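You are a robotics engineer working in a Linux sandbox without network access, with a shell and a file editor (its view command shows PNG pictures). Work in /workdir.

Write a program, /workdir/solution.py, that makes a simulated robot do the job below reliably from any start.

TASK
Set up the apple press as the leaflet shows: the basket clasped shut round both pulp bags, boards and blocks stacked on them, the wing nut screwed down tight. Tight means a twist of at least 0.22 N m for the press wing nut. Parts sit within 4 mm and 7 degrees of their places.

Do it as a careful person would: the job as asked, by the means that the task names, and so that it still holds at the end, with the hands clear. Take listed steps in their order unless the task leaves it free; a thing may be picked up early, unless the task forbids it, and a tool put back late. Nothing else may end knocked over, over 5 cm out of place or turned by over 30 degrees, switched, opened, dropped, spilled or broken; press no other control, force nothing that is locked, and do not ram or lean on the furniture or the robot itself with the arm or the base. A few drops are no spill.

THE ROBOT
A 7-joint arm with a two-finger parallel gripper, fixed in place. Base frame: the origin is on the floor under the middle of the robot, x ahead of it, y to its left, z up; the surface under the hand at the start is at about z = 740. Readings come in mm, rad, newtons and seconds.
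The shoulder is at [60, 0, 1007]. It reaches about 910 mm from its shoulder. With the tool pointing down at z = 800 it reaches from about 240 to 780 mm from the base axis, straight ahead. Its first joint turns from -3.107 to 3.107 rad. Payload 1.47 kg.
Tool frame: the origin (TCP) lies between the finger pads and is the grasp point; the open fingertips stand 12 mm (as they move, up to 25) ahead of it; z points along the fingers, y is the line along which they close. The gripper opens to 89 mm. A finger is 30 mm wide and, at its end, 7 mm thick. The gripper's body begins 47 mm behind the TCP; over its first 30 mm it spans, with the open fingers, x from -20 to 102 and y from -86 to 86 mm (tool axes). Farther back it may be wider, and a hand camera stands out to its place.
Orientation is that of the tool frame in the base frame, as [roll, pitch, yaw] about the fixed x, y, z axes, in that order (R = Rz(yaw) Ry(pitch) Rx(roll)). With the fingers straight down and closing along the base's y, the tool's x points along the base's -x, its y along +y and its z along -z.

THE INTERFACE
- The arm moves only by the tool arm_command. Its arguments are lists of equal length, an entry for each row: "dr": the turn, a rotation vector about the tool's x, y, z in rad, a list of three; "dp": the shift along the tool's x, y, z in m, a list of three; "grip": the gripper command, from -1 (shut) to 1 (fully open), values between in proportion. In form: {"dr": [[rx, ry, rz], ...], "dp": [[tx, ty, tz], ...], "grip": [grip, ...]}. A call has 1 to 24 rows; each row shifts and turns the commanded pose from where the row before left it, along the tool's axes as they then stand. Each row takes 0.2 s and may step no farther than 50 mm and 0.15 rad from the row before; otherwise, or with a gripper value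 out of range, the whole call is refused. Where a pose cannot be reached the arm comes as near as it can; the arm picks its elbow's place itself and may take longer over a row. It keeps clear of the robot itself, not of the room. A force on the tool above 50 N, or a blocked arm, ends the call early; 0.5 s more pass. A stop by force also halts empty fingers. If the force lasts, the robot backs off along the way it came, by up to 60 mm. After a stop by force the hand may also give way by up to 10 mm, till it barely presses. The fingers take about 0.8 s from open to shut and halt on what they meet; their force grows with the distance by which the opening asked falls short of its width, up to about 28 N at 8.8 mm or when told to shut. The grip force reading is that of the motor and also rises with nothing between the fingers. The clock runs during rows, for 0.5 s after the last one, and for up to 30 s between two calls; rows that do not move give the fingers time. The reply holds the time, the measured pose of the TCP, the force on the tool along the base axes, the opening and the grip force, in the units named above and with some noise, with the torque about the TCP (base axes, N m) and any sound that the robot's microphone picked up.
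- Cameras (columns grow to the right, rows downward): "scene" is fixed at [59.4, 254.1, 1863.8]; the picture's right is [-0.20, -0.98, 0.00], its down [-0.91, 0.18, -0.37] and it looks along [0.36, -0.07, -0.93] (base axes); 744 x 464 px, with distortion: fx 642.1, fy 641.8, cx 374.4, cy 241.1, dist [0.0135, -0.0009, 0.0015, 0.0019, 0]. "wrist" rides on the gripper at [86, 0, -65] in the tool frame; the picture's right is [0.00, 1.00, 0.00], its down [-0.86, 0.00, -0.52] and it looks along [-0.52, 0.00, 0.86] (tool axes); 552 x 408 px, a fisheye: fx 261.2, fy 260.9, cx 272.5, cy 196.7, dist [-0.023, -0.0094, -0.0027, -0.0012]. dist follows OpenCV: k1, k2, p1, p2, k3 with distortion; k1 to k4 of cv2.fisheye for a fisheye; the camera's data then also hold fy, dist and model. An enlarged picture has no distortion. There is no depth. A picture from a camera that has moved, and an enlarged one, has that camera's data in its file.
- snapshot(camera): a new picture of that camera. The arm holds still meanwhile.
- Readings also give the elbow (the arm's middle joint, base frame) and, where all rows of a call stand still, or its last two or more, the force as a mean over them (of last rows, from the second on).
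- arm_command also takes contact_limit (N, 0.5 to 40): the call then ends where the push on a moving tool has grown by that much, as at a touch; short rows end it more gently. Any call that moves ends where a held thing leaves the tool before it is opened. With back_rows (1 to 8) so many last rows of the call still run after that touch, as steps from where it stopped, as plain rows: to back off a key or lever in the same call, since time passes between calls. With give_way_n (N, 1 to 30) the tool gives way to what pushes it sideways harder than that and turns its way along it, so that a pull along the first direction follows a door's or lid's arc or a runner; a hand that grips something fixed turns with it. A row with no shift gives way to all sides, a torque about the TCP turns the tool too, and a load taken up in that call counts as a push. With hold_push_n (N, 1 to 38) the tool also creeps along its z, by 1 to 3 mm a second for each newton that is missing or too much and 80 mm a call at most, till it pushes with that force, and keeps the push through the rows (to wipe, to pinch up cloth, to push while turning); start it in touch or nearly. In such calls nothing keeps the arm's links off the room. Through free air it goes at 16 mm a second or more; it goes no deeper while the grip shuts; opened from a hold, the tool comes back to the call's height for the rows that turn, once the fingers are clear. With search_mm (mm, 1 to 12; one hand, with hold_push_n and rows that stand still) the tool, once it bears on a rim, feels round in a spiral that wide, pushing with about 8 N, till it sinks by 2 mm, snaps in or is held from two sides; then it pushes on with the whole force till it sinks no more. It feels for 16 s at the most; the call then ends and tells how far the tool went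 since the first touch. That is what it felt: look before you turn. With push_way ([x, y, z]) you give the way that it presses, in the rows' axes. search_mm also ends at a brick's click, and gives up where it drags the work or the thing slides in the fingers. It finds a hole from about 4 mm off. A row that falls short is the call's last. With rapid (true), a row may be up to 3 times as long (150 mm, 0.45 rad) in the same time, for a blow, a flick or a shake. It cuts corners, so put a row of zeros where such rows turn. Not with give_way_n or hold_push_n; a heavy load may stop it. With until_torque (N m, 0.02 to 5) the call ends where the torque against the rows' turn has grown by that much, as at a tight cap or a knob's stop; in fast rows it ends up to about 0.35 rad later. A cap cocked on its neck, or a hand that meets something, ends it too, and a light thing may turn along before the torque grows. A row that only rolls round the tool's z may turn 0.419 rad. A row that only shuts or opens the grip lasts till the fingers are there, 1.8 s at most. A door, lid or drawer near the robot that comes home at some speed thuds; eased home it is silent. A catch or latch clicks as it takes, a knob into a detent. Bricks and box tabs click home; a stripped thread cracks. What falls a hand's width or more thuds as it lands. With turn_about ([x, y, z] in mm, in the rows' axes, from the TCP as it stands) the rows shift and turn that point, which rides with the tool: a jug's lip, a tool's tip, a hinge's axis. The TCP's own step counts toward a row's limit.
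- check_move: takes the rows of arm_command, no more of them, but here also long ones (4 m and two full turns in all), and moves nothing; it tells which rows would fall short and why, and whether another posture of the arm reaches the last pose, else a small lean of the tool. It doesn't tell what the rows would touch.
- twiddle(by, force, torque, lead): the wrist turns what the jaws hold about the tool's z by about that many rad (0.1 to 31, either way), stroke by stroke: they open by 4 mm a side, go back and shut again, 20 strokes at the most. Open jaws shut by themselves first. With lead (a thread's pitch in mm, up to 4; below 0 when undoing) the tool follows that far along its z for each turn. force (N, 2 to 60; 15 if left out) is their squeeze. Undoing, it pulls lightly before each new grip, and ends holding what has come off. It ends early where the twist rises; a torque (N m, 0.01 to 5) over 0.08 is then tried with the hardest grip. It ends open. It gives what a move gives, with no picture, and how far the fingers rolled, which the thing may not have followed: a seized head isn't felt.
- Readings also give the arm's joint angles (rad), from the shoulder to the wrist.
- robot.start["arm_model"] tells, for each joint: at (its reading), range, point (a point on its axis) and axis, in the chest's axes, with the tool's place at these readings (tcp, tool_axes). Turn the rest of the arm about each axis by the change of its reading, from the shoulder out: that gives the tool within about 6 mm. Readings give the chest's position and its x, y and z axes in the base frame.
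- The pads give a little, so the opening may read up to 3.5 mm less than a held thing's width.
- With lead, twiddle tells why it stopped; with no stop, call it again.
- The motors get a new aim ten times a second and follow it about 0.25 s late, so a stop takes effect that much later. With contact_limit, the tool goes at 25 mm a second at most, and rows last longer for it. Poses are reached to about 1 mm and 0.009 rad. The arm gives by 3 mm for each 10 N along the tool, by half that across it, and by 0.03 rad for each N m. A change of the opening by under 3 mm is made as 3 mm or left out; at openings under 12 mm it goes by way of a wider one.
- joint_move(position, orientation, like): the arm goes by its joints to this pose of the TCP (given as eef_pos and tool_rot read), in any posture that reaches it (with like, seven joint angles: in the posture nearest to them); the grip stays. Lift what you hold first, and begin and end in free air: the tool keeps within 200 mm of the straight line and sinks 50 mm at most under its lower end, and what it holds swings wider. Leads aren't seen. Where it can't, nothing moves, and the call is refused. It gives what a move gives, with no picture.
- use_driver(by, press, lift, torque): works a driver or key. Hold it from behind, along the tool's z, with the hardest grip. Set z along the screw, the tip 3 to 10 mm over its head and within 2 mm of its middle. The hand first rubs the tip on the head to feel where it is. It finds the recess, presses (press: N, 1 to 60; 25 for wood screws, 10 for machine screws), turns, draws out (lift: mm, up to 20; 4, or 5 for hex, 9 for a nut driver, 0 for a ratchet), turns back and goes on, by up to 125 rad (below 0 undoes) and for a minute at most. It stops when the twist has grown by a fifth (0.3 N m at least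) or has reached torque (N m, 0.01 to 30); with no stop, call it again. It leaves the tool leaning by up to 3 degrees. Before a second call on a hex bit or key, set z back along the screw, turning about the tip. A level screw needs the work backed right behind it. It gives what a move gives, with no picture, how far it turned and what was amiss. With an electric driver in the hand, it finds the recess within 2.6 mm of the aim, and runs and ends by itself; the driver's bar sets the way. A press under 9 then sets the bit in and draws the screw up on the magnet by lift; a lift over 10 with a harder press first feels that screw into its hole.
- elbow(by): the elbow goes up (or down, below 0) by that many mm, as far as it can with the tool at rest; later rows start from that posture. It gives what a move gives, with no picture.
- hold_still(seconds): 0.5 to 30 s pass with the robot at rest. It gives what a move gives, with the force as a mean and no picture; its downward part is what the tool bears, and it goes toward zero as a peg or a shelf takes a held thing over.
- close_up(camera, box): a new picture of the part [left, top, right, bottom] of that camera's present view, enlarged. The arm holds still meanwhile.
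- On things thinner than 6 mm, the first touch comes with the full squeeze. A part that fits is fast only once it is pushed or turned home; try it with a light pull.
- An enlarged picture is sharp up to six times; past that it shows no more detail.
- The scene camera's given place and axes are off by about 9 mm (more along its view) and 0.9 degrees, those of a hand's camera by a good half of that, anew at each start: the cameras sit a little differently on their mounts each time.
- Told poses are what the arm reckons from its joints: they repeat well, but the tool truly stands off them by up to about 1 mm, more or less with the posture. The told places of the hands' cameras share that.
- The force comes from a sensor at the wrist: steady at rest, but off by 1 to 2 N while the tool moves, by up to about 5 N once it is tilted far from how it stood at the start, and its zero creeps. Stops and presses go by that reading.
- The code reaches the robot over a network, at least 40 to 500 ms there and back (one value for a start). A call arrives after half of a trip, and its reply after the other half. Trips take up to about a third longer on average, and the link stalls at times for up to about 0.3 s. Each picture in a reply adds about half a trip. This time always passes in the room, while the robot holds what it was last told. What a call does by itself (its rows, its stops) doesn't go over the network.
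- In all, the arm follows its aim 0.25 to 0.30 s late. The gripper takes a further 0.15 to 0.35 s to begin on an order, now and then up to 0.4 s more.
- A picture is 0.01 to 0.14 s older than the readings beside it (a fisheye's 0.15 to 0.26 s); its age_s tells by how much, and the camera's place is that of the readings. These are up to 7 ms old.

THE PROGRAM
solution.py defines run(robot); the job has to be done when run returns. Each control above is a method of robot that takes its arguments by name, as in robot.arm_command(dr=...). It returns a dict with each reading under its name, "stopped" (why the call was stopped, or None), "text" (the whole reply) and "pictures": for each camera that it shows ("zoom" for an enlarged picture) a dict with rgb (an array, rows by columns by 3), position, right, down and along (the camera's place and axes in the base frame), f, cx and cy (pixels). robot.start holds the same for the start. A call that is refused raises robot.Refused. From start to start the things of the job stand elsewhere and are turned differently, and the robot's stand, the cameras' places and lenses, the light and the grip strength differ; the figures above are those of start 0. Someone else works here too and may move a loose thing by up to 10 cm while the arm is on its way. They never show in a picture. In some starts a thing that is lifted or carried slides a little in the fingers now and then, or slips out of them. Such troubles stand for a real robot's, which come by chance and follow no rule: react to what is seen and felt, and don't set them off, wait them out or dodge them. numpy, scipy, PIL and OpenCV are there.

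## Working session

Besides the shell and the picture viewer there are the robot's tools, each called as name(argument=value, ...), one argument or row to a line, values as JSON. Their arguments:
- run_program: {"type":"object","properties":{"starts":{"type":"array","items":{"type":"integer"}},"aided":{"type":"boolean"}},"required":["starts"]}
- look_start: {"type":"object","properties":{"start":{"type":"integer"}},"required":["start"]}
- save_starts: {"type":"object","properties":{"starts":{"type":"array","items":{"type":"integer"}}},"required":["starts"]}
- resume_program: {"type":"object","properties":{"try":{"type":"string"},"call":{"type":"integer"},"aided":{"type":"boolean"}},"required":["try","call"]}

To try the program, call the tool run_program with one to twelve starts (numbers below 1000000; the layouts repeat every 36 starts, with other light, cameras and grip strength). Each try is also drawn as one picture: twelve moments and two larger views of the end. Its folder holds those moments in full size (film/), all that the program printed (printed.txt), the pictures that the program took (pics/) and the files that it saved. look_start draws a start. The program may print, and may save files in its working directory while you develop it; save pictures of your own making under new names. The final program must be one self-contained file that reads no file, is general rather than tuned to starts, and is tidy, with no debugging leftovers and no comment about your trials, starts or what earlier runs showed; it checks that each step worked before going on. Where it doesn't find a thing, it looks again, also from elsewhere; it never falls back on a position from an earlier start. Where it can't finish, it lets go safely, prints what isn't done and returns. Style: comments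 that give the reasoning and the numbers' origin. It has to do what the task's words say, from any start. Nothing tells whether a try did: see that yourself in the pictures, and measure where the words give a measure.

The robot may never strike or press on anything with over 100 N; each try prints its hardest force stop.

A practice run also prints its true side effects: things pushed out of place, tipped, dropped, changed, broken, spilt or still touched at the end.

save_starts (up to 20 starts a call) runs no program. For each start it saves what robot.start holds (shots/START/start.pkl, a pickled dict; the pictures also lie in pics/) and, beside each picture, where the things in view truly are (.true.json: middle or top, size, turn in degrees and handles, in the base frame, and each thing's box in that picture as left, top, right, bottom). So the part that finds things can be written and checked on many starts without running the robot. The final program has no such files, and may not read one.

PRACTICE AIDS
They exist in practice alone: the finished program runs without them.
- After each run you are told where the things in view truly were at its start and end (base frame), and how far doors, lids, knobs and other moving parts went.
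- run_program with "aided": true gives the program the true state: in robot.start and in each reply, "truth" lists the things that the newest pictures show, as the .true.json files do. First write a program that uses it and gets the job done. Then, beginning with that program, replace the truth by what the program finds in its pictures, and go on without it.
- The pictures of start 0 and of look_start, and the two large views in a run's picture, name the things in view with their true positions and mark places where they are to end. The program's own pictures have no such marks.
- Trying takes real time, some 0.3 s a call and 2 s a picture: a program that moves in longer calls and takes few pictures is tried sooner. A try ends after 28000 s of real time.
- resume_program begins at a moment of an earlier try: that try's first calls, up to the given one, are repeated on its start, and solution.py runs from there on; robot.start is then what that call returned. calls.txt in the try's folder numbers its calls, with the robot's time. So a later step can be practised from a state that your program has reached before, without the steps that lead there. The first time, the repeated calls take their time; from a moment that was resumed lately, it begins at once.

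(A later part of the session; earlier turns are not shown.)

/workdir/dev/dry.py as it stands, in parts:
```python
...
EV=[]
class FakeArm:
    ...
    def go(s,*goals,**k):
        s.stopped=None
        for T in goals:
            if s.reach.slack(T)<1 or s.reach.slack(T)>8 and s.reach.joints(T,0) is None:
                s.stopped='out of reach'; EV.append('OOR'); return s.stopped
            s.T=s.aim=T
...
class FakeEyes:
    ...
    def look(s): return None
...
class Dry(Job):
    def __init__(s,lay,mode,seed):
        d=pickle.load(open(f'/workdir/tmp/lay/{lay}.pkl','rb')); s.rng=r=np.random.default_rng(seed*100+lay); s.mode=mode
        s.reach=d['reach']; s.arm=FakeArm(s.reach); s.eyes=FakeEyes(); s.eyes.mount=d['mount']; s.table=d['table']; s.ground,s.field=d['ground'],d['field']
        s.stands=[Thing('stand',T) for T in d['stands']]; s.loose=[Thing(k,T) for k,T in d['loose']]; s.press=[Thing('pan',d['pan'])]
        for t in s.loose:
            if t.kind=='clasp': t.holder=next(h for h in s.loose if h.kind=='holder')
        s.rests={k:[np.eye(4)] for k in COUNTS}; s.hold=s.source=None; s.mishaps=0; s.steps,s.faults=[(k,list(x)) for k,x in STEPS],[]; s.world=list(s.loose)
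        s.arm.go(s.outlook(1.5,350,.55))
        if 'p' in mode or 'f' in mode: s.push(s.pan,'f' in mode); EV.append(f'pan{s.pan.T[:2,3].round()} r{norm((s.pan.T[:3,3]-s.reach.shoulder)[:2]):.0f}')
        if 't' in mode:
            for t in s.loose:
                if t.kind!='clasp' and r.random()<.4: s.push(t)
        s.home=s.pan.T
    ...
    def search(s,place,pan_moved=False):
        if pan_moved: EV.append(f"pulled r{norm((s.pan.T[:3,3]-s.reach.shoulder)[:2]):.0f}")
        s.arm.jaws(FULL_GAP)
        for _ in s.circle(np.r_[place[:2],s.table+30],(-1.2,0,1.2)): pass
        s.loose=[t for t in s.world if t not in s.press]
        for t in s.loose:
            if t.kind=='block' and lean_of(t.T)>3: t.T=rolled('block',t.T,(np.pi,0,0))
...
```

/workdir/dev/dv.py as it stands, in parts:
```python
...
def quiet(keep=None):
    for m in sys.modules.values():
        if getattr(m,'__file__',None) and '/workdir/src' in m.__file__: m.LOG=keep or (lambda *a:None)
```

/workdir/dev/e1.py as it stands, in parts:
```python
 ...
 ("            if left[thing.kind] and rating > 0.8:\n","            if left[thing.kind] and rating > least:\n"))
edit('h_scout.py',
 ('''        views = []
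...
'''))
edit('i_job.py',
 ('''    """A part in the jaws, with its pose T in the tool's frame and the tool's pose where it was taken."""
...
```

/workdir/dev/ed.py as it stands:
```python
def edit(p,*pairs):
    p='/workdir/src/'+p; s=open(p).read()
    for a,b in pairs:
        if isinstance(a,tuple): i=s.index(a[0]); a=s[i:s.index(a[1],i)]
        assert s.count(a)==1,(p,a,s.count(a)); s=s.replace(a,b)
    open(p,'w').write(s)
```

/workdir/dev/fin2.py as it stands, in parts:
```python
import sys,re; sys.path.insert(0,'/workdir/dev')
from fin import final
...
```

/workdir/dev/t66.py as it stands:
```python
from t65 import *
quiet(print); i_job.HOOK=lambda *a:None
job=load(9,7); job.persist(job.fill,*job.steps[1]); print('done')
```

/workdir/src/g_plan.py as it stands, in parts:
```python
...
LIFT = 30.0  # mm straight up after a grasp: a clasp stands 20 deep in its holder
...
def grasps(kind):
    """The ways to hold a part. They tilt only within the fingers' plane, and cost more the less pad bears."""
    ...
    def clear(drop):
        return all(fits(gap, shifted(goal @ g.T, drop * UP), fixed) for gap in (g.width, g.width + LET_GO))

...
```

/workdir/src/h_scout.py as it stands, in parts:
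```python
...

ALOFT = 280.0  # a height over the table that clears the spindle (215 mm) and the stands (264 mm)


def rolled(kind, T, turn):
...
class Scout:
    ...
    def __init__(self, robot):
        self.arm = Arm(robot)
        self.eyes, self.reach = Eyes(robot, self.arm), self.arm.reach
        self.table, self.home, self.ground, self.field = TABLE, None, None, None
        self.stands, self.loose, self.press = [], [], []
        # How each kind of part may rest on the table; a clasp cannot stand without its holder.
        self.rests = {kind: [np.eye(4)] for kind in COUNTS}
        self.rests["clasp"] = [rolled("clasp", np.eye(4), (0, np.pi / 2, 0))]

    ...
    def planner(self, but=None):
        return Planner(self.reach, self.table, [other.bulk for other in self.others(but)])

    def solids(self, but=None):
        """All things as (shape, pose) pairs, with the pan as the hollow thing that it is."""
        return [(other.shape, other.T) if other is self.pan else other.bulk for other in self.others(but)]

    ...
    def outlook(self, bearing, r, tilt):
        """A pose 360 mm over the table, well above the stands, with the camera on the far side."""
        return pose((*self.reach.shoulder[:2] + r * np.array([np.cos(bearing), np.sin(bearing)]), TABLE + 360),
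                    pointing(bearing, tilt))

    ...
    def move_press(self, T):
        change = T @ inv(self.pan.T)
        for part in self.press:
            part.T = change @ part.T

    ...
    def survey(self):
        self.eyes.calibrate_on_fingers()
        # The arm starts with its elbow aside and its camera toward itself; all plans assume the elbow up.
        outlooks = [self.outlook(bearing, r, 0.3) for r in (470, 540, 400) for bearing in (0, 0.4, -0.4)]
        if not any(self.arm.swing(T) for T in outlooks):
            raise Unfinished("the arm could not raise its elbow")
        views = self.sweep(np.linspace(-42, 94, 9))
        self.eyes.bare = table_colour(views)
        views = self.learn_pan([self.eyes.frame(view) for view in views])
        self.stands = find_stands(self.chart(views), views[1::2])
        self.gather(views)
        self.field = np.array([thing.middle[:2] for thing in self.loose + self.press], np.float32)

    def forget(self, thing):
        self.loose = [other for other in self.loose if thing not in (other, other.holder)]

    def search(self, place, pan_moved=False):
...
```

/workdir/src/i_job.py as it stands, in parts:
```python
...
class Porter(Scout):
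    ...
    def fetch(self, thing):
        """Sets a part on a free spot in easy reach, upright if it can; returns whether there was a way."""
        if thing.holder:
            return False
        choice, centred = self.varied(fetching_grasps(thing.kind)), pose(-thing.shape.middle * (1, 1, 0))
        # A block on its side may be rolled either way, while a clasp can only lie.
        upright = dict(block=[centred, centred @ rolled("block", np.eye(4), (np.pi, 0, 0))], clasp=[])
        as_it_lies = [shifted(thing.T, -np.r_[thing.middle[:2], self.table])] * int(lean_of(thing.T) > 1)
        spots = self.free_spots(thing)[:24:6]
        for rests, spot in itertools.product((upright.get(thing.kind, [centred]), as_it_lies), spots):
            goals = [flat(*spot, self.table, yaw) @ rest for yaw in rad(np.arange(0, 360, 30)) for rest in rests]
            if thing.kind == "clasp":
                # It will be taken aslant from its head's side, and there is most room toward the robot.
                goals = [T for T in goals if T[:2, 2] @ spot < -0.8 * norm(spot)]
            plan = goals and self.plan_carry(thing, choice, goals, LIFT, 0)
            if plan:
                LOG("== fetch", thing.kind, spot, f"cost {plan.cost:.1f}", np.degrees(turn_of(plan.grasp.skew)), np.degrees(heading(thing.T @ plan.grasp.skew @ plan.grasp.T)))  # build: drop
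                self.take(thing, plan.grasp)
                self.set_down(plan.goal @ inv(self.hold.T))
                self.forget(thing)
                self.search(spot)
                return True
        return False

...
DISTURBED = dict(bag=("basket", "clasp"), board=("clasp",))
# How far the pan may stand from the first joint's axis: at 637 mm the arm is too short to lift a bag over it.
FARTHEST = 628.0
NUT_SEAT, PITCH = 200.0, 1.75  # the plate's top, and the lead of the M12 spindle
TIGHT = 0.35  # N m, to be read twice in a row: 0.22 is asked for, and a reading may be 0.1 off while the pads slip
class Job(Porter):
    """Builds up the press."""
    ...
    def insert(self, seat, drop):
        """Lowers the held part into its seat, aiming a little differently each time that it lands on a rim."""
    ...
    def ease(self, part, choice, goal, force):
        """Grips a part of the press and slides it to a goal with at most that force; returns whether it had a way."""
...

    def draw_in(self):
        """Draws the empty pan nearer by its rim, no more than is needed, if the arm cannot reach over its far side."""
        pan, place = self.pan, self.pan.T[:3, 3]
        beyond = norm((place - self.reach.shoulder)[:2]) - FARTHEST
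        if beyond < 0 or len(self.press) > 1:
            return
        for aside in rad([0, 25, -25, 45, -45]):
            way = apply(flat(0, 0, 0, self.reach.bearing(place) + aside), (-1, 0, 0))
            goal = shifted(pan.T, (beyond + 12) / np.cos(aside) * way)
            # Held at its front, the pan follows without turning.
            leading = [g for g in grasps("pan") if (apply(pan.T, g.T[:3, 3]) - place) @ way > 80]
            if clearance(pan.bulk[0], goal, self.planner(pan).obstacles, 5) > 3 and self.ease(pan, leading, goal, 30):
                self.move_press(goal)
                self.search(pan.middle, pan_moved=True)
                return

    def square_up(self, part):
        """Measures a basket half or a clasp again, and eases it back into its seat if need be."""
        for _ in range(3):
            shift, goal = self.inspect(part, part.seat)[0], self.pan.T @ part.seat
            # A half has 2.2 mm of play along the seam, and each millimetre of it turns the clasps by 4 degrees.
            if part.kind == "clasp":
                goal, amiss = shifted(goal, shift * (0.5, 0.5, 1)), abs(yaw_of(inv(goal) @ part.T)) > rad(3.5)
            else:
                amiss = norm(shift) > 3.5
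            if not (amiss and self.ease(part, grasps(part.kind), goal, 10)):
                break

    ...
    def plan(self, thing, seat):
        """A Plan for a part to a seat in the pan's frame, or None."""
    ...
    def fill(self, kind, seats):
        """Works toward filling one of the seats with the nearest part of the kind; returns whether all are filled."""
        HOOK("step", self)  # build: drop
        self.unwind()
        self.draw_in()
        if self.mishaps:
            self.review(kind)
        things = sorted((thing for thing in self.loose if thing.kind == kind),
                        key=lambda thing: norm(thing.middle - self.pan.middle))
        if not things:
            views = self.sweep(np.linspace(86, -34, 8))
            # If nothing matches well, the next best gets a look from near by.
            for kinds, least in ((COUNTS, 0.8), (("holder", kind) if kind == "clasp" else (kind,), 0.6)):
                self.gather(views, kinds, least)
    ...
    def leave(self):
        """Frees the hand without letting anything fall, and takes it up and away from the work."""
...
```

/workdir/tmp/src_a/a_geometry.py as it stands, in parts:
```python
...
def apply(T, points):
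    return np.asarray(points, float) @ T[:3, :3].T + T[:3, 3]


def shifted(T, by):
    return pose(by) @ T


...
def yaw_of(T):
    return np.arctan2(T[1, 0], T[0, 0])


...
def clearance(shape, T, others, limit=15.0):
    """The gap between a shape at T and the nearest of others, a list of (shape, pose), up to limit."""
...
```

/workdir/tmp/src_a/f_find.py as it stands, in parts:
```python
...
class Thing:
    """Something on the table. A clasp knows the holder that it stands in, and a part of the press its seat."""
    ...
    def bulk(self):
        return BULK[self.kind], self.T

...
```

View /workdir/tmp/a.png

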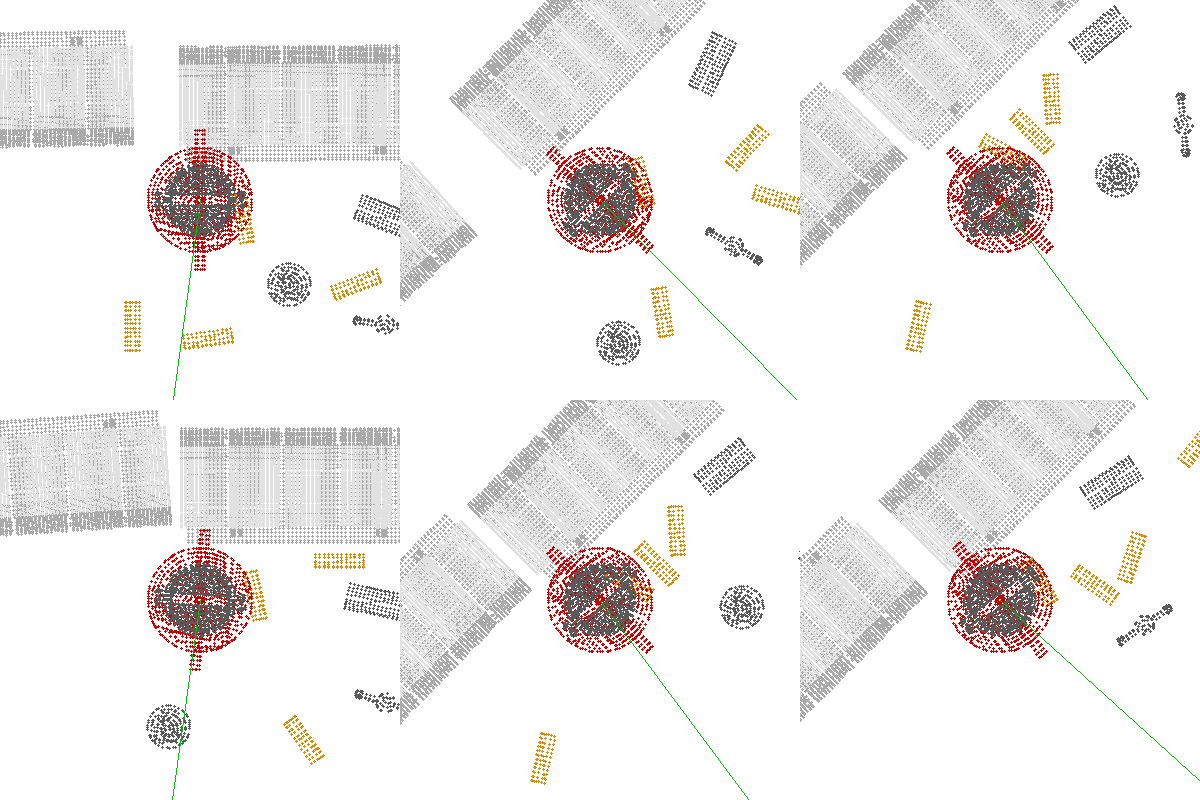

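```bash
cd /workdir; cat > /tmp/e6.py <<'E'
import sys; sys.path.insert(0,'/workdir/dev')
from ed import edit
s=open('/workdir/src/i_job.py').read()
a=s.index('    def draw_in(self):'); b=s.index('    def square_up(self, part):')
s=s[:a]+'''    def make_room(self):
        """Slides the empty pan by its rim to its berth. Put elsewhere, it may cover parts or be out of reach."""
        pan, place = self.pan, self.pan.T[:3, 3]
        by = (self.berth - place) * (1, 1, 0)
        if len(self.press) > 1 or norm(by) < 8:
            return
        # With the 12 N that it takes, the arm stays 4 mm behind.
        way = by / norm(by)
        goal, obstacles = shifted(pan.T, by + 4 * way), self.planner(pan).obstacles
        # Held at its front, or else at its back, the pan goes straight.
        ahead = [(g, (apply(pan.T, g.T[:3, 3]) - place) @ way) for g in grasps("pan")]
        choice = [g._replace(cost=2.0 * (lead < 0)) for g, lead in ahead if abs(lead) > 80]
        if clearance(pan.bulk[0], shifted(pan.T, by / 2), obstacles) > 0 and self.ease(pan, choice, goal, 30):
            self.move_press(goal)
            self.search(pan.middle, pan_moved=True)

'''+s[b:]
open('/workdir/src/i_job.py','w').write(s)
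edit('i_job.py',('        self.draw_in()\n','        self.make_room()\n'),
('''# How far the pan may stand from the first joint's axis: at 637 mm the arm is too short to lift a bag over it.
FARTHEST = 628.0
''',''),
('''                # It will be taken aslant from its head's side, and there is most room toward the robot.
                goals = [T for T in goals if T[:2, 2] @ spot < -0.8 * norm(spot)]
''','''                # It will have to be taken aslant, which needs much room on its head's side.
                goals = [T for T in goals if self.planner(thing).plan(
                    Thing("clasp", T), grasps("clasp"), [T], LIFT * UP, self.solids(thing), 0)]
'''))
edit('h_scout.py',('''(264 mm)
''','''(264 mm)
FARTHEST = 620.0  # for the pan from the first joint's axis: at 637 mm the arm is too short to lift a bag over it
'''),
('''self.table, self.home, self.ground, self.field = TABLE, None, None, None''','''self.table, self.home, self.berth, self.ground, self.field = TABLE, None, None, None, None'''),
('''self.loose + self.press], np.float32)
''','''self.loose + self.press], np.float32)
        # The pan is to stay where it stands now, or as near to that as the arm's reach allows.
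        outward = (self.pan.T[:3, 3] - self.reach.shoulder) * (1, 1, 0)
        self.berth = self.pan.T[:3, 3] - max(0, 1 - FARTHEST / norm(outward)) * outward
'''))
s=open('/workdir/dev/dry.py').read()
s=s.replace("        s.arm.go(s.outlook(1.5,350,.55))\n","        s.arm.go(s.outlook(1.5,350,.55)); o=(s.pan.T[:3,3]-s.reach.shoulder)*(1,1,0); s.berth=s.pan.T[:3,3]-max(0,1-FARTHEST/norm(o))*o\n")
open('/workdir/dev/dry.py','w').write(s)
E
python /tmp/e6.py; cd dev; cat > t70.py <<'E'
"""can the moved pan be slid back?"""
from dry import *
quiet()
for seed in (3,4):
    out=[]
    for lay in range(34):
        job=Dry(lay,'p',seed); EV.clear(); d=norm((job.berth-job.pan.T[:3,3])[:2])
        try: job.make_room()
        except Exception as e: EV.append(repr(e))
        e=norm((job.berth-job.pan.T[:3,3])[:2]); out.append(f'{lay}:{d:.0f}>{e:.0f}'+('!'+str(EV) if e>8 else ''))
    print(*out,flush=True)
E
sed -i 's/^job=load(9,7); /job=load(9,7); job.berth=job.pan.T[:3,3]; /' t66.py; OMP_NUM_THREADS=1 python t66.py | cut -c1-150 & OMP_NUM_THREADS=1 python t70.py; wait
cat > ../solution.py <<'E'
import sys,traceback; sys.path[:0]=['/workdir/src','/workdir/dev']
import i_job, probe, numpy as np
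def run(robot):
    job=i_job.Job(probe.Spy(robot))
    try:
        job.survey(); first=job.berth
        job.berth=first+(-55,-50,0); job.make_room(); print(first,job.berth,job.pan.T[:3,3],np.degrees(i_job.yaw_of(job.pan.T)),len(job.loose))
        if first[1]>100:
            job.berth=first; job.make_room(); print(job.pan.T[:3,3],np.degrees(i_job.yaw_of(job.pan.T)),len(job.loose))
        job.leave(); job.eyes.look()
    except Exception as e: print(traceback.format_exc())
E
python - <<'E'
import sys; sys.path[:0]=['/workdir/dev']
from dry import *
for l in range(24):
    j=Dry(l,'n',0); print(l,j.pan.T[:2,3].round(),round(clearance(BULK['pan'],shifted(j.pan.T,(-55,-50,-30)),[t.bulk for t in j.loose],60)),end=' | ')
E
```

```text
== fetch clasp [575. -25.] cost 4.0 [0. 0. 0.] [-73.2   0. ]
== clasp cost 6.1 drop 0 [16.8 45. ] [ 91.6 -45. ] [-25.2   0.   45.1]
done
0:80>4 1:62>62![] 2:87>87![] 3:74>4 4:95>4 5:86>4 6:69>69![] 7:85>85![] 8:80>4 9:66>4 10:98>4 11:61>4 12:88>88![] 13:76>4 14:61>4 15:95>4 16:60>4 17:62>62![] 18:75>4 19:71>4 20:86>4 21:80>4 22:76>4 23:60>4 24:81>4 25:72>4 26:79>4 27:65>4 28:92>4 29:88>88![] 30:56>56![] 31:71>4 32:64>4 33:99>99![]
Still running in the background as job /tmp/bash_jobs.1000/05554b3b145b (pid 18384).
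```

```bash
cd /workdir; ls /tmp/bash_jobs.1000/05554b3b145b; cat /tmp/bash_jobs.1000/05554b3b145b/stdout | tail -80; cat /tmp/bash_jobs.1000/05554b3b145b/stderr | tail; ps aux | grep python | head
```

```text
pid
stderr
stdout
waiter
== fetch clasp [575. -25.] cost 4.0 [0. 0. 0.] [-73.2   0. ]
== clasp cost 6.1 drop 0 [16.8 45. ] [ 91.6 -45. ] [-25.2   0.   45.1]
done
0:80>4 1:62>62![] 2:87>87![] 3:74>4 4:95>4 5:86>4 6:69>69![] 7:85>85![] 8:80>4 9:66>4 10:98>4 11:61>4 12:88>88![] 13:76>4 14:61>4 15:95>4 16:60>4 17:62>62![] 18:75>4 19:71>4 20:86>4 21:80>4 22:76>4 23:60>4 24:81>4 25:72>4 26:79>4 27:65>4 28:92>4 29:88>88![] 30:56>56![] 31:71>4 32:64>4 33:99>99![]
agent    18524  0.0  0.0   4320  2656 ?        S    07:14   0:00 grep python
```

```bash
cd /workdir; ls; ls src dev; wc -l src/*; cat solution.py | tail -40
```

```text
dev
mont.py
pics
runs
shots
solution.py
src
start0
tmp
dev:
__pycache__
bags.py
bags2.py
build.py
dry.py
dv.py
e1.py
ed.py
ev.py
fin.py
fin2.py
fj.py
geo.py
hist.py
job0.py
lg.sh
lib0.py
m1.py
m10.py
m11.py
m12.py
m13.py
m14.py
m15.py
m16.py
m17.py
m18.py
m19.py
m2.py
m20.py
m21.py
m22.py
m23.py
m24.py
m25.py
m26.py
m27.py
m3.py
m4.py
m5.py
m6.py
m7.py
m8.py
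m9.py
meas.py
mklay.py
ov.py
ov2.py
probe.py
q1.py
resume.txt
s.sh
sheet.py
sm.py
sm.sh
t1.py
t10.py
t11.py
t12.py
t13.py
t14.py
t15.py
t16.py
t17.py
t18.py
t19.py
t2.py
t20.py
t21.py
t22.py
t23.py
t24.py
t25.py
t26.py
t27.py
t28.py
t29.py
t3.py
t30.py
t31.py
t32.py
t32v.py
t33.py
t34.py
t35.py
t36.py
t37.py
t38.py
t39.py
t4.py
t40.py
t41.py
t42.py
t43.py
t44.py
t45.py
t46.py
t47.py
t48.py
t49.py
t5.py
t6.py
t60.py
t61.py
t62.py
t63.py
t64.py
t65.py
t66.py
t67.py
t68.py
t69.py
t7.py
t70.py
t8.py
t9.py
tr.py
unused.py
wrapper.py

src:
__pycache__
a_geometry.py
b_parts.py
c_vision.py
d_arm.py
e_eyes.py
f_find.py
g_plan.py
h_scout.py
i_job.py
      0 src/__pycache__
    209 src/a_geometry.py
    127 src/b_parts.py
    217 src/c_vision.py
    147 src/d_arm.py
    152 src/e_eyes.py
    252 src/f_find.py
    285 src/g_plan.py
    283 src/h_scout.py
    670 src/i_job.py
   2342 total
import sys,traceback,os; sys.path[:0]=['/workdir/src','/workdir/dev']
import i_job, probe
def run(robot):
    try:
        r=open('/workdir/dev/resume.txt').read().split()
        if r:
            job=probe.restore(probe.Spy(robot),r[0],int(r[1])); i_job.Job.survey=lambda s:None; i_job.Job.__init__=lambda s,robot:s.__dict__.update(job.__dict__)
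        i_job.run(probe.Spy(robot))
    except Exception as e: i_job.LOG(traceback.format_exc()); print('FAILED',repr(e))wc: src/__pycache__: Is a directory
```

```bash
cd /workdir; cat src/i_job.py
```

```text
from h_scout import *  # build: drop


# ---------------------------------------------------------------- taking and carrying

class Hold:
    """A part in the jaws, with its pose T in the tool's frame."""

    def __init__(self, thing, g):
        self.thing, self.grasp = thing, g
        self.T, self.outline = inv(g.T), thing.shape

    @property
    def body(self):
        return np.r_[hand(round(self.grasp.width)).skin, apply(self.T, self.thing.shape.skin)]

    def see_resting(self, view, screens):
        """Measures the part before it is lifted, while only its place and turn on its support are unknown.

        A curved part is pinched along a line only, and may or may not turn to the jaws as they close.
        """
        shape, before = self.thing.shape, self.thing.T
        pinch = apply(view.tool, fingertip(self.grasp.width) * UP)
        starts = [(0, before), (0, before @ self.grasp.skew),
                  *((0.05, nudged(before, pinch, np.zeros(3), (0, 0, turn))) for turn in rad([5, -5, 10, -10]))]
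        _, T, _ = max(((doubt, *settle([view], shape, start, screens, 2, 4)) for doubt, start in starts),
                      key=lambda entry: entry[2].support - entry[0])
        LOG("  resting", (inv(inv(self.grasp.T)) @ inv(view.tool) @ T)[:3, 3], np.degrees(turn_of(self.grasp.T @ inv(view.tool) @ T)), f"{_.support:.2f}")  # build: drop
        self.T = inv(view.tool) @ T
        # Later pictures are compared with this one's outline, so that the model's own errors cancel.
        self.outline = traced(view, shape, inv(view.T) @ T, 1.5 if self.thing.kind == "bag" else 0.4)

    def see(self, views, screens):
        """The part's pose once it has slid or swung in the plane of the pads, which leave it no other freedom."""
        def slid(x):
            return nudged(self.T, fingertip(self.grasp.width) * UP, x[:3], x[3:])

        terms = [term(view, self.outline, lambda x, view=view: view.tool @ slid(x), screens) for view in views]
        fit = fit_widely(terms, [2, 0.4, 2, 0.008, 0.05, 0.015], 8, (3, 1, 3, 1, 3, 1))
        LOG("  held", fit.x * (1, 1, 1, 57, 57, 57), f"{fit.support:.2f} n{fit.count:.0f}")  # build: drop
        return slid(fit.x)


class Porter(Scout):
    """Takes parts, carries them and sets them down."""

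    def __init__(self, robot):
        super().__init__(robot)
        self.hold, self.source, self.mishaps = None, None, 0

    def varied(self, choice):
        """The grasps, with their costs shuffled after mishaps in a row, so that a bad one is not tried for ever."""
        shuffle = np.random.default_rng(self.mishaps).uniform(0, max(0, self.mishaps - 1), len(choice))
        return [g._replace(cost=g.cost + extra) for g, extra in zip(choice, shuffle)]

    def plan_carry(self, thing, choice, goals, hover, most_drop):
        """The best Plan to one of the goals for which the arm also has a way, or None."""
        if thing.kind in TOPS and room_to_lift(thing.shape, thing.T, [self.pan.bulk], 1) < 1:
            return None
        planner = self.planner(thing)
        for _ in range(8):
            plan = planner.plan(thing, choice, goals, hover * UP, self.solids(thing), most_drop)
            if plan is None:
                break
            g = plan.grasp
            ends = shifted(thing.T @ g.skew @ g.T, LIFT * UP), shifted(plan.goal @ g.T, hover * UP)
            # Between two good poses, the wrist may have to flip, or the arm be too short to pass over the spindle.
            if planner.route(*ends, Hold(thing, g).body, 14, 25):
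                return plan
            LOG("  no route", np.degrees(heading(ends[0])), np.degrees(heading(ends[1])))  # build: drop
            choice = [other for other in choice if norm(turn_of(inv(other.T) @ g.T)) > 0.05]
        return None

    def check_hold(self):
        """Keeps the held part's pose up to date, and notices by the closing jaws if it has slipped out."""
        thing = self.hold.thing
        thing.T = self.arm.T @ self.hold.T
        if self.arm.gap < self.hold.grasp.width / 2 or "left the tool" in (self.arm.stopped or ""):
            LOG("SLIP", thing.kind, thing.middle)  # build: drop
            print(f"The {thing.kind} slipped out of the fingers.")
            self.hold = None
            self.forget(thing)
            if thing.kind == "block":
                self.rests["block"] = [np.eye(4), rolled("block", np.eye(4), (np.pi / 2, 0, 0))]
            raise Lost(thing)

    def follow(self, way, **options):
        stopped = self.arm.go(*way, **options)
        self.check_hold()
        if stopped:
            raise Lost(self.hold.thing)

    def grip(self, thing, g, take):
        """Brings the tool from just above a part down to take, grips the part and lifts it."""
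        arm, opening = self.arm, self.arm.gap
        arm.go(shifted(take, LIFT * UP))
        if arm.go(take, step=4, contact_limit=5) and arm.T[2, 3] > take[2, 3] + 4:
            raise Lost(thing.holder or thing)
        # A part that is taken askew may stay so, and then holds the jaws farther apart.
        if not g.width - 4 < arm.jaws(0) < max(g.width + 4, g.opening - 10):
            arm.jaws(opening)
            self.forget(thing)
            raise Lost(thing)
        self.hold, thing.holder = Hold(thing, g), None
        if thing.kind != "clasp":
            view = self.eyes.zoom(apply(thing.T, thing.shape.corners))
            self.hold.see_resting(view, self.solids(thing))
            self.check_hold(); TRUE(self, thing, view)  # build: drop
        self.follow([shifted(arm.aim, LIFT * UP)], step=8)

    def approach(self, thing, g):
        """Looks at a loose part, and brings the hand over it for a grasp."""
        self.arm.jaws(g.opening)
        seen = thing.holder or thing
        self.travel(self.lookout(seen, *heading(thing.T @ g.skew @ g.T)), 235)
        view = self.eyes.look()
        if self.pan_gone([view]):
            raise Lost(self.pan)
        self.sight(thing, view, 4)
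        # A last look from just above, since the part may have been moved while the arm came down.
        self.travel(shifted(thing.T @ g.skew @ g.T, LIFT * UP), 0)
        self.sight(thing, self.eyes.zoom(apply(seen.T, seen.shape.corners)), 2.5)

    def take(self, thing, g):
        self.approach(thing, g)
        take = thing.T @ g.skew @ g.T
        self.source = take, thing.T, thing.holder
        self.grip(thing, g, take)

    def way_to(self, *ends):
        """A low way for the tool with its part, to the first of some poses that has one."""
        planner = self.planner(self.hold.thing)
        for T in ends:
            if way := planner.route(self.arm.aim, T, self.hold.body, 14, 25):
                return way
        raise Blocked(f"no way to carry the {self.hold.thing.kind} was found")

    def shows_press(self, T):
        """Whether the camera would see a good part of the pan's rim, with the tool and the held part at T."""
        points = apply(inv(T) @ self.pan.T, level(arc(90, n=24), 57))
        inside = self.eyes.first.holds(self.eyes.first.pixels(apply(inv(self.eyes.mount), points)), 20)
        eye = self.eyes.mount[:3, 3]
        behind = self.hold.thing.shape.hides(apply(inv(self.hold.T), eye), apply(inv(self.hold.T), points))
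        return (inside & ~behind).mean() > 0.4

    def carry(self, goals):
        """Carries the part to the press, with a look at the pan on the way, before it could strike a moved one."""
        way = self.way_to(*(goal @ inv(self.hold.T) for goal in goals))
        showing = [k for k, T in enumerate(way[:-1]) if self.shows_press(T)]
        # The pan's radius, 100 mm that it may have been moved, and half a basket.
        afar = [k for k in showing if norm(way[k][:2, 3] - self.pan.T[:2, 3]) > 270]
        for k in afar[-1:] or showing[:1]:
            self.follow(way[:k + 1], step=25)
            way = way[k + 1:]
            if self.pan_gone([self.eyes.zoom(apply(self.pan.T, self.pan.shape.corners))]):
                raise Lost(self.pan)
        self.follow(way, step=25)

    def let_go(self):
        self.hold = None
        self.arm.jaws(self.arm.gap + LET_GO)
        self.arm.move(LIFT * UP, step=8)

    def set_down(self, T):
        """Brings the tool over T, lowers the part till it touches, and lets go."""
        self.follow(self.way_to(shifted(T, LIFT * UP)), step=25)
        self.arm.go(shifted(T, -4 * UP), step=2, contact_limit=4)
        self.check_hold()
        self.let_go()

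    def put_back(self):
        """Sets the part in hand, if any, down where it was taken."""
        for _ in range(3):
            if self.hold:
                thing = self.hold.thing
                with contextlib.suppress(Lost):
                    self.set_down(self.source[0])
                    thing.T, thing.holder = self.source[1:]
        if self.hold:
            raise Unfinished(f"the {self.hold.thing.kind} could not be put back")

    def fetch(self, thing):
        """Sets a part on a free spot in easy reach, upright if it can; returns whether there was a way."""
        if thing.holder:
            return False
        choice, centred = self.varied(fetching_grasps(thing.kind)), pose(-thing.shape.middle * (1, 1, 0))
        # A block on its side may be rolled either way, while a clasp can only lie.
        upright = dict(block=[centred, centred @ rolled("block", np.eye(4), (np.pi, 0, 0))], clasp=[])
        as_it_lies = [shifted(thing.T, -np.r_[thing.middle[:2], self.table])] * int(lean_of(thing.T) > 1)
        spots = self.free_spots(thing)[:24:6]
        for rests, spot in itertools.product((upright.get(thing.kind, [centred]), as_it_lies), spots):
            goals = [flat(*spot, self.table, yaw) @ rest for yaw in rad(np.arange(0, 360, 30)) for rest in rests]
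            if thing.kind == "clasp":
                # It will have to be taken aslant, which needs much room on its head's side.
                goals = [T for T in goals if self.planner(thing).plan(
                    Thing("clasp", T), grasps("clasp"), [T], LIFT * UP, self.solids(thing), 0)]
            plan = goals and self.plan_carry(thing, choice, goals, LIFT, 0)
            if plan:
                LOG("== fetch", thing.kind, spot, f"cost {plan.cost:.1f}", np.degrees(turn_of(plan.grasp.skew)), np.degrees(heading(thing.T @ plan.grasp.skew @ plan.grasp.T)))  # build: drop
                self.take(thing, plan.grasp)
                self.set_down(plan.goal @ inv(self.hold.T))
                self.forget(thing)
                self.search(spot)
                return True
        return False

    def drag(self, by):
        """Lowers the shut fingertips on the part under them, slides it along by that much, and rises again."""
        arm, way = self.arm, by / norm(by)
        if arm.move(-(LIFT + 5) * UP, step=2, contact_limit=2):
            start, free, asked, gone = arm.T[:3, 3], arm.force, 0, 0
            # With 6 N the fingertip holds better than the part's support. That takes 2 mm on steel and 4 on a bag.
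            for _ in range(3):
                if arm.move(-2 * UP, step=1, rest=2) or arm.force[2] - free[2] > 6:
                    break
            # The arm gives by about 1 mm for each newton, so it goes on by what is missing, unless the part is stuck.
            while norm(by) - gone > 0.7 and asked - gone < 14 and (free - arm.force) @ way < 12 and not arm.stopped:
                stride = min(norm(by) - gone, 12)
                arm.move(stride * way, step=1.5, rest=2)
                asked, gone = asked + stride, (arm.T[:3, 3] - start) @ way
            arm.move((gone - asked) * way, step=2)
        arm.move(LIFT * UP, step=8)

    def pull_clear(self, thing):
        """Drags a flat part out from under the pan or from between others; returns whether there was a way."""
        if thing.kind not in TOPS or thing.holder:
            return False
        planner, shape, choice = self.planner(thing), thing.shape, self.varied(presses(thing, TOPS[thing.kind]))
        tightest = min(2, clearance(shape, thing.T, planner.obstacles))
        ways = level(np.r_[arc(35, n=12)[1:], arc(70, n=12)[1:]], 0)
        goals = [shifted(thing.T, by) for by in ways[self.inland((thing.middle + ways)[:, :2]) > 50]
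                 if all(clearance(shape, shifted(thing.T, share * by), planner.obstacles) >= tightest
                        for share in (0.25, 0.5, 0.75, 1))]
        now, *rooms = (room_to_lift(shape, T, planner.obstacles, 40) for T in [thing.T, *goals])
        for least in (35, 20, 5):
            better = [goal for goal, room in zip(goals, rooms) if room > max(least, now + 5)]
            plan = better and planner.plan(thing, choice, better, LIFT * UP, self.solids(thing), 0)
            if plan:
                by = (plan.goal - thing.T)[:3, 3]
                LOG("== fetch drag", thing.kind, by, least, f"cost {plan.cost:.1f}", np.degrees(heading(thing.T @ plan.grasp.T)), plan.grasp.T[:3, 3])  # build: drop
                self.approach(thing, plan.grasp)
                self.arm.go(shifted(thing.T @ plan.grasp.T, LIFT * UP))
                self.drag(by)
                self.forget(thing)
                self.search(thing.middle + by)
                return True
        return False


# ---------------------------------------------------------------- the job

# What goes where, in the leaflet's order: a kind of part and its seats in the pan's frame. Halves are
# aimed outward by half their play, so that they clear each other, the keys and the spindle.
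HALF_TURN = flat(0, 0, 0, np.pi)
STEPS = [(kind, [seat] if kind in ("plate", "nut") else [seat, HALF_TURN @ seat]) for kind, seat in [
    ("basket", flat(0, 1.3, FLOOR)), ("clasp", flat(EYE_X, 0, 98)), ("bag", flat(0, 0.3, FLOOR)),
    ("board", flat(0, 1.4, 130)), ("block", flat(21, 0, 144, np.pi / 2)), ("block", flat(0, 21, 164)),
    ("plate", flat(0, 0, 184)), ("nut", flat(0, 0, SPINDLE_TOP - 2))]]
# The turns, in degrees, after which a part sits just as well.
ALIKE = dict(clasp=180, block=180, plate=30, nut=30)
# How high over its seat a part is lined up: about 10 mm over the rim, eye or spindle that it has to pass.
HOVER = dict(basket=24, clasp=35, bag=104, board=18, block=12, plate=41, nut=12)
# How far a part may be let go over its seat where the fingers do not fit into the basket or between blocks.
MOST_DROP = dict(bag=33, board=4.4, block=3)
# Where to aim, one try after the other, when a part lands on a rim: the play is only about 1 mm each way.
RETRIES = [(0, 0), (0, 1), (0, -1), (1.5, 0), (-1.5, 0), (0, 2), (2.5, 1), (-2.5, 1), (0, -2)]
# What is checked again after bags and boards, or after a mishap with one, since they rub on the basket halves.
DISTURBED = dict(bag=("basket", "clasp"), board=("clasp",))
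NUT_SEAT, PITCH = 200.0, 1.75  # the plate's top, and the lead of the M12 spindle
TIGHT = 0.35  # N m, to be read twice in a row: 0.22 is asked for, and a reading may be 0.1 off while the pads slip


class Job(Porter):
    """Builds up the press."""

    def __init__(self, robot):
< truncated lines 277-384 >
... 0)
                return plan.grasp
        return None

    def centre(self, thing, seat):
        """Inspects a part and, since no finger fits beside a bag or board, slides those by a fingertip on top."""
        shift, turn = self.inspect(thing, seat)
        for _ in range(4):
            off, downhill = shift @ thing.T[:3, 0], thing.T[:3, 2] * (1, 1, 0)
            if thing.kind == "bag" and abs(off) > 1 and norm(shift[:2]) > 2.1 and abs(shift[2]) < 3:
                # A bag has play along the seam, and goes a little farther than asked once it slides.
                by, spots = -0.7 * off * thing.T[:3, 0], [(12 * np.sign(off), 32, HEIGHT["bag"])]
            elif thing.kind == "board" and (norm(downhill) > 0.045 or shift[2] > 2.2):
                # A board that has caught on the rim, 6 mm up, leans by 4 to 8 degrees toward where it has to go.
                by, spots = (40 * downhill - shift) * (1, 1, 0), TOPS["board"]
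            else:
                break
            if not self.reach_for(thing, presses(thing, spots), shifted(thing.T, by)):
                break
            self.drag(by)
            shift, turn = self.inspect(thing, seat)
        return shift, turn

    def ease(self, part, choice, goal, force):
        """Grips a part of the press and slides it to a goal with at most that force; returns whether it had a way."""
        g = self.reach_for(part, choice, goal)
        if g is None:
            return False
        if not self.arm.go(part.T @ g.T, step=4, contact_limit=5):
            self.arm.jaws(0)
            self.arm.go(goal @ g.T, step=2, turn=0.03, rest=2, contact_limit=force)
        self.let_go()
        return True

    def make_room(self):
        """Slides the empty pan by its rim to its berth. Put elsewhere, it may cover parts or be out of reach."""
        pan, place = self.pan, self.pan.T[:3, 3]
        by = (self.berth - place) * (1, 1, 0)
        if len(self.press) > 1 or norm(by) < 8:
            return
        # With the 12 N that it takes, the arm stays 4 mm behind.
        way = by / norm(by)
        goal, obstacles = shifted(pan.T, by + 4 * way), self.planner(pan).obstacles
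        # Held at its front, or else at its back, the pan goes straight.
        ahead = [(g, (apply(pan.T, g.T[:3, 3]) - place) @ way) for g in grasps("pan")]
        choice = [g._replace(cost=2.0 * (lead < 0)) for g, lead in ahead if abs(lead) > 80]
        if clearance(pan.bulk[0], shifted(pan.T, by / 2), obstacles) > 0 and self.ease(pan, choice, goal, 30):
            self.move_press(goal)
            self.search(pan.middle, pan_moved=True)

    def square_up(self, part):
        """Measures a basket half or a clasp again, and eases it back into its seat if need be."""
        for _ in range(3):
            shift, goal = self.inspect(part, part.seat)[0], self.pan.T @ part.seat
            # A half has 2.2 mm of play along the seam, and each millimetre of it turns the clasps by 4 degrees.
            if part.kind == "clasp":
                goal, amiss = shifted(goal, shift * (0.5, 0.5, 1)), abs(yaw_of(inv(goal) @ part.T)) > rad(3.5)
            else:
                amiss = norm(shift) > 3.5
            if not (amiss and self.ease(part, grasps(part.kind), goal, 10)):
                break

    def review(self, kind):
        """Checks the parts that putting in one of this kind may have disturbed."""
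        for part in self.press:
            if part.kind in DISTURBED.get(kind, ()):
                self.square_up(part)
        return True

    def waiting_places(self, thing, plan):
        """Where a part may be brought first: beside its seat, as far as the hand has room and the arm reaches."""
        g, hover = plan.grasp, shifted(plan.goal, HOVER[thing.kind] * UP)
        outward = (apply(plan.goal, thing.shape.middle) - self.pan.T[:3, 3]) * (1, 1, 0)
        # A part for the spindle waits where the camera sees the spindle's top past it.
        outward = (hover @ g.T)[:3, 0] * (-1.4, -1.4, 0) if thing.kind in ("plate", "nut") else outward / norm(outward)
        for aside in (40, 25, 10, 0):
            T = shifted(hover, aside * outward + 8 * UP)
            if self.reach.comfortable(T @ g.T) and fits(g.width, T @ g.T, self.solids(thing)):
                yield T
        yield hover

    def put_in(self, thing, plan, aim):
        """Lowers a part to aim, in the pan's frame, and lets go; one not in hand is first lifted off its seat."""
        g = plan.grasp
        try:
            if not self.hold:
                too_high = (thing.middle - apply(plan.goal, thing.shape.middle))[2]
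                take = shifted(thing.T @ g.T, max(0, plan.drop - too_high) * UP)
                self.arm.jaws(g.opening)
                self.travel(shifted(take, LIFT * UP), 0)
                self.grip(thing, g, take)
            # A board is lowered till the fingers touch the rim, so that it is deep enough not to catch on it.
            self.insert(aim, 0 if thing.kind == "board" else plan.drop)
        except (Lost, Blocked):
            # A part that has slipped out over its seat may well have landed in it.
            if self.hold:
                raise
            self.arm.jaws(g.width + LET_GO)
            self.arm.move(LIFT * UP, step=8)
            return
        if thing.kind == "nut":
            self.tighten()
        elif thing.kind == "bag":
            # A bag swings toward the off-centre grip as it leaves it, so it starts from the other side.
            self.arm.move(-2.5 * np.sign(g.T[0, 3]) * plan.goal[:3, 0], step=1, contact_limit=3)
        self.let_go()

    def seat(self, thing, plan):
        """Brings a part to its seat, checks it there, and takes it again if it does not sit well."""
        kind = thing.kind
        seat = aim = inv(self.pan.T) @ plan.goal
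        self.take(thing, plan.grasp)
        self.carry(self.waiting_places(thing, plan))
        for _ in range(3):
            self.put_in(thing, plan, aim)
            if kind == "nut":
                seat = flat(0, 0, NUT_SEAT, yaw_of(inv(self.pan.T) @ thing.T))
            shift, turn = self.centre(thing, seat)
            # Only blocks lie free, and so are held to half the 4 mm allowed; the others are guided by their seats.
            good = norm(shift[:2]) < (2 if kind == "block" else 3.3) and abs(shift[2]) < 3 and turn < 4.5
            # A bag that is down in the basket is out of the fingers' reach.
            if good or kind == "nut" or plan.drop - shift[2] > 6:
                break
            if kind == "block" and norm(shift) < 5:
                aim = shifted(aim, -0.5 * (inv(self.pan.T)[:3, :3] @ shift) * (1, 1, 0))
        if abs(shift[2]) > 5:
            raise Unfinished(f"a {kind} is not down in its place")
        thing.seat = seat
        if norm(shift) > 4 or turn > 7:
            self.faults.append(f"a {kind} sits {norm(shift):.1f} mm and {turn:.0f} degrees off its place")

    def screw(self, angle, step, rest=0, **options):
        """Turns the tool clockwise round the spindle; returns why it was stopped, or None."""
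        axis, count = inv(self.arm.aim) @ pose(self.pan.T[:3, 3]), int(abs(angle) / step) + 1
        return self.arm.rows([axis @ flat(0, 0, 0, -angle / count) @ inv(axis)] * count + [np.eye(4)] * rest, **options)

    def wind(self, zero):
        """Turns the nut on by a degree at a time, as far as the wrist goes; returns whether it got tight.

        The pads slip round the hub from about 0.3 N m, and then drive the nut by its wings.
        """
        twists = [0]
        while self.arm.joints[6] < 2.85 and len(twists) < 300:
            self.screw(0.018, 0.02, rest=2)
            twists.append(self.arm.torque[2] - zero)
            LOG("slow", self.arm.joints[6].round(2).item(), twists[-1].round(2).item(), round(self.arm.T[2, 3], 1))  # build: drop
            if min(twists[-2:]) > TIGHT:
                print(f"The nut is tight, at {min(twists[-2:]):.2f} N m.")
                return True
        return False

    def tighten(self):
        """Runs the nut down by half turns and tightens it."""
        arm, nut, g = self.arm, self.hold.thing, self.hold.grasp
        level, zero = nut.T[2, 3], arm.torque[2]
        # From the spindle's top it is 15 mm at the most, or 17 half turns.
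        for _ in range(24):
            angle = 2.0 - arm.joints[6]
            level = max(self.pan.T[2, 3] + NUT_SEAT, level - PITCH * angle / (2 * np.pi))
            # A light push lets the thread catch. Running free, the twist stays under 0.06 N m.
            if self.screw(angle, 0.135, hold_push_n=4, until_torque=0.1):
                arm.aim = arm.T
                if self.wind(zero):
                    nut.T = arm.T @ inv(g.T)
                    return
            LOG("stroke", arm.joints[6].round(2).item(), (arm.torque[2] - zero).round(2).item(), round(arm.T[2, 3], 1), round(level, 1))  # build: drop
            # The open fingers rise over the wings, go back by half a turn and grip the hub again.
            self.hold = None
            again = pose((*self.pan.T[:2, 3], level + g.T[2, 3]), pointing(heading(arm.T)[0] + np.pi))
            arm.aim = arm.T
            arm.jaws(g.opening)
            arm.rows([pose((0, 0, -12))] * 2 + [pose(turn=(0, 0, -np.pi / 8))] * 8)
            arm.go(shifted(again, 24 * UP), again, step=10)
            zero = arm.torque[2]
            if abs(arm.jaws(0) - g.width) > 6:
                raise Unfinished("the nut could not be gripped again")
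        raise Unfinished("the nut did not get tight")

    # ------------------------------------------------------------ the steps

    def plan(self, thing, seat):
        """A Plan for a part to a seat in the pan's frame, or None."""
        goal, choice = self.pan.T @ seat, self.varied(grasps(thing.kind))
        if thing.kind == "board":
            # A board fits its basket half with only 1.5 mm to spare, so it goes by where that half stands.
            half = min((part for part in self.press if part.kind == "basket"),
                       key=lambda part: norm(part.middle - apply(goal, thing.shape.middle)))
            goal = flat(*apply(half.T, (0, 0.2, 0))[:2], goal[2, 3], yaw_of(half.T))
        elif thing.kind == "nut":
            choice = [g for g in choice if g.T[2, 2] < -0.999]
        goals = [goal @ flat(0, 0, 0, rad(yaw)) for yaw in range(0, 360, ALIKE.get(thing.kind, 360))]
        plan = self.plan_carry(thing, choice, goals, HOVER[thing.kind], MOST_DROP.get(thing.kind, 0))
        if plan and thing.kind == "nut":
            # With the wrist wound back, the first stroke takes the nut well onto its thread.
            wrist = self.reach.joints(plan.goal @ plan.grasp.T)[6]
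            plan = plan._replace(goal=plan.goal @ flat(0, 0, 0, wrist + 2.2))
        return plan

    def fill(self, kind, seats):
        """Works toward filling one of the seats with the nearest part of the kind; returns whether all are filled."""
        HOOK("step", self)  # build: drop
        self.unwind()
        self.make_room()
        if self.mishaps:
            self.review(kind)
        things = sorted((thing for thing in self.loose if thing.kind == kind),
                        key=lambda thing: norm(thing.middle - self.pan.middle))
        if not things:
            views = self.sweep(np.linspace(86, -34, 8))
            # If nothing matches well, the next best gets a look from near by.
            for kinds, least in ((COUNTS, 0.8), (("holder", kind) if kind == "clasp" else (kind,), 0.6)):
                self.gather(views, kinds, least)
                if kind in (thing.kind for thing in self.loose):
                    return False
            raise Unfinished(f"a {kind} was not found")
        for thing in things:
            plans = [(plan, k) for k, seat in enumerate(seats) if (plan := self.plan(thing, seat))]
            if plans:
                break
        else:
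            if not any(self.pull_clear(thing) or self.fetch(thing) for thing in things):
                raise Unfinished(f"no way to take a {kind} was found")
            return False
        plan, k = min(plans, key=lambda entry: entry[0].cost)
        # Near the end of the arm's reach, only weak and slanting grasps also suit the seat. From a slant
        # of 22 degrees, which costs 3, the camera sees only the top of a bag and cannot tell how it leans.
        awkward = plan.cost > (2.9 if kind == "bag" else 4.3) - self.mishaps
        if awkward and norm((thing.middle - self.reach.shoulder)[:2]) > 680 and self.fetch(thing):
            return False
        LOG("==", kind, f"cost {plan.cost:.1f} drop {plan.drop:.0f}", np.degrees(heading(thing.T @ plan.grasp.T)), np.degrees(heading(plan.goal @ plan.grasp.T)), plan.grasp.T[:3, 3])  # build: drop
        self.seat(thing, plan)
        del seats[k]
        self.forget(thing)
        self.press.append(thing)
        self.mishaps = 0
        return not seats

    def persist(self, task, *details):
        """Repeats a task till it tells that it is done, and recovers from what goes wrong meanwhile."""
        place = None
        for _ in range(12):
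            try:
                if place is not None:
                    self.put_back()
                    self.arm.move(LIFT * UP, step=8)
                    self.unwind()
                    self.search(place)
                    place = None
                if task(*details):
                    return
            except (Lost, Blocked) as trouble:
                LOG("LOST", getattr(trouble, "thing", self.pan).kind, repr(trouble))  # build: drop
                print(f"Trying again, since {trouble}.")
                self.mishaps += 1
                # What stands in the hand's way unforeseen is most likely the pan with its spindle.
                place = (trouble.thing if isinstance(trouble, Lost) else self.pan).middle
        raise Unfinished("too much went wrong in one step")

    def work(self):
        for kind, seats in self.steps:
            if not seats: continue  # build: drop
            self.persist(self.fill, kind, seats)
            self.persist(self.review, kind)

    def leave(self):
        """Frees the hand without letting anything fall, and takes it up and away from the work."""
        with contextlib.suppress(Unfinished):
            self.put_back()
        if self.hold:
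            self.arm.move(-300 * UP, step=4, contact_limit=4)
        if self.arm.grip < -0.99:
            self.let_go()
        with contextlib.suppress(Unfinished):
            self.travel(self.outlook(self.reach.bearing(self.arm.T[:3, 3]), 330, 0.3))


def run(robot):
    job = Job(robot)
    try:
        job.survey()
        job.work()
    except Unfinished as trouble:
        print(f"Stopped, since {trouble}.")
    job.leave()
    job.eyes.look(); HOOK('end', job)  # build: drop
    for fault in job.faults + [f"{len(seats)} x {kind} not in place" for kind, seats in job.steps if seats]:
        print("Not done:", fault)
```

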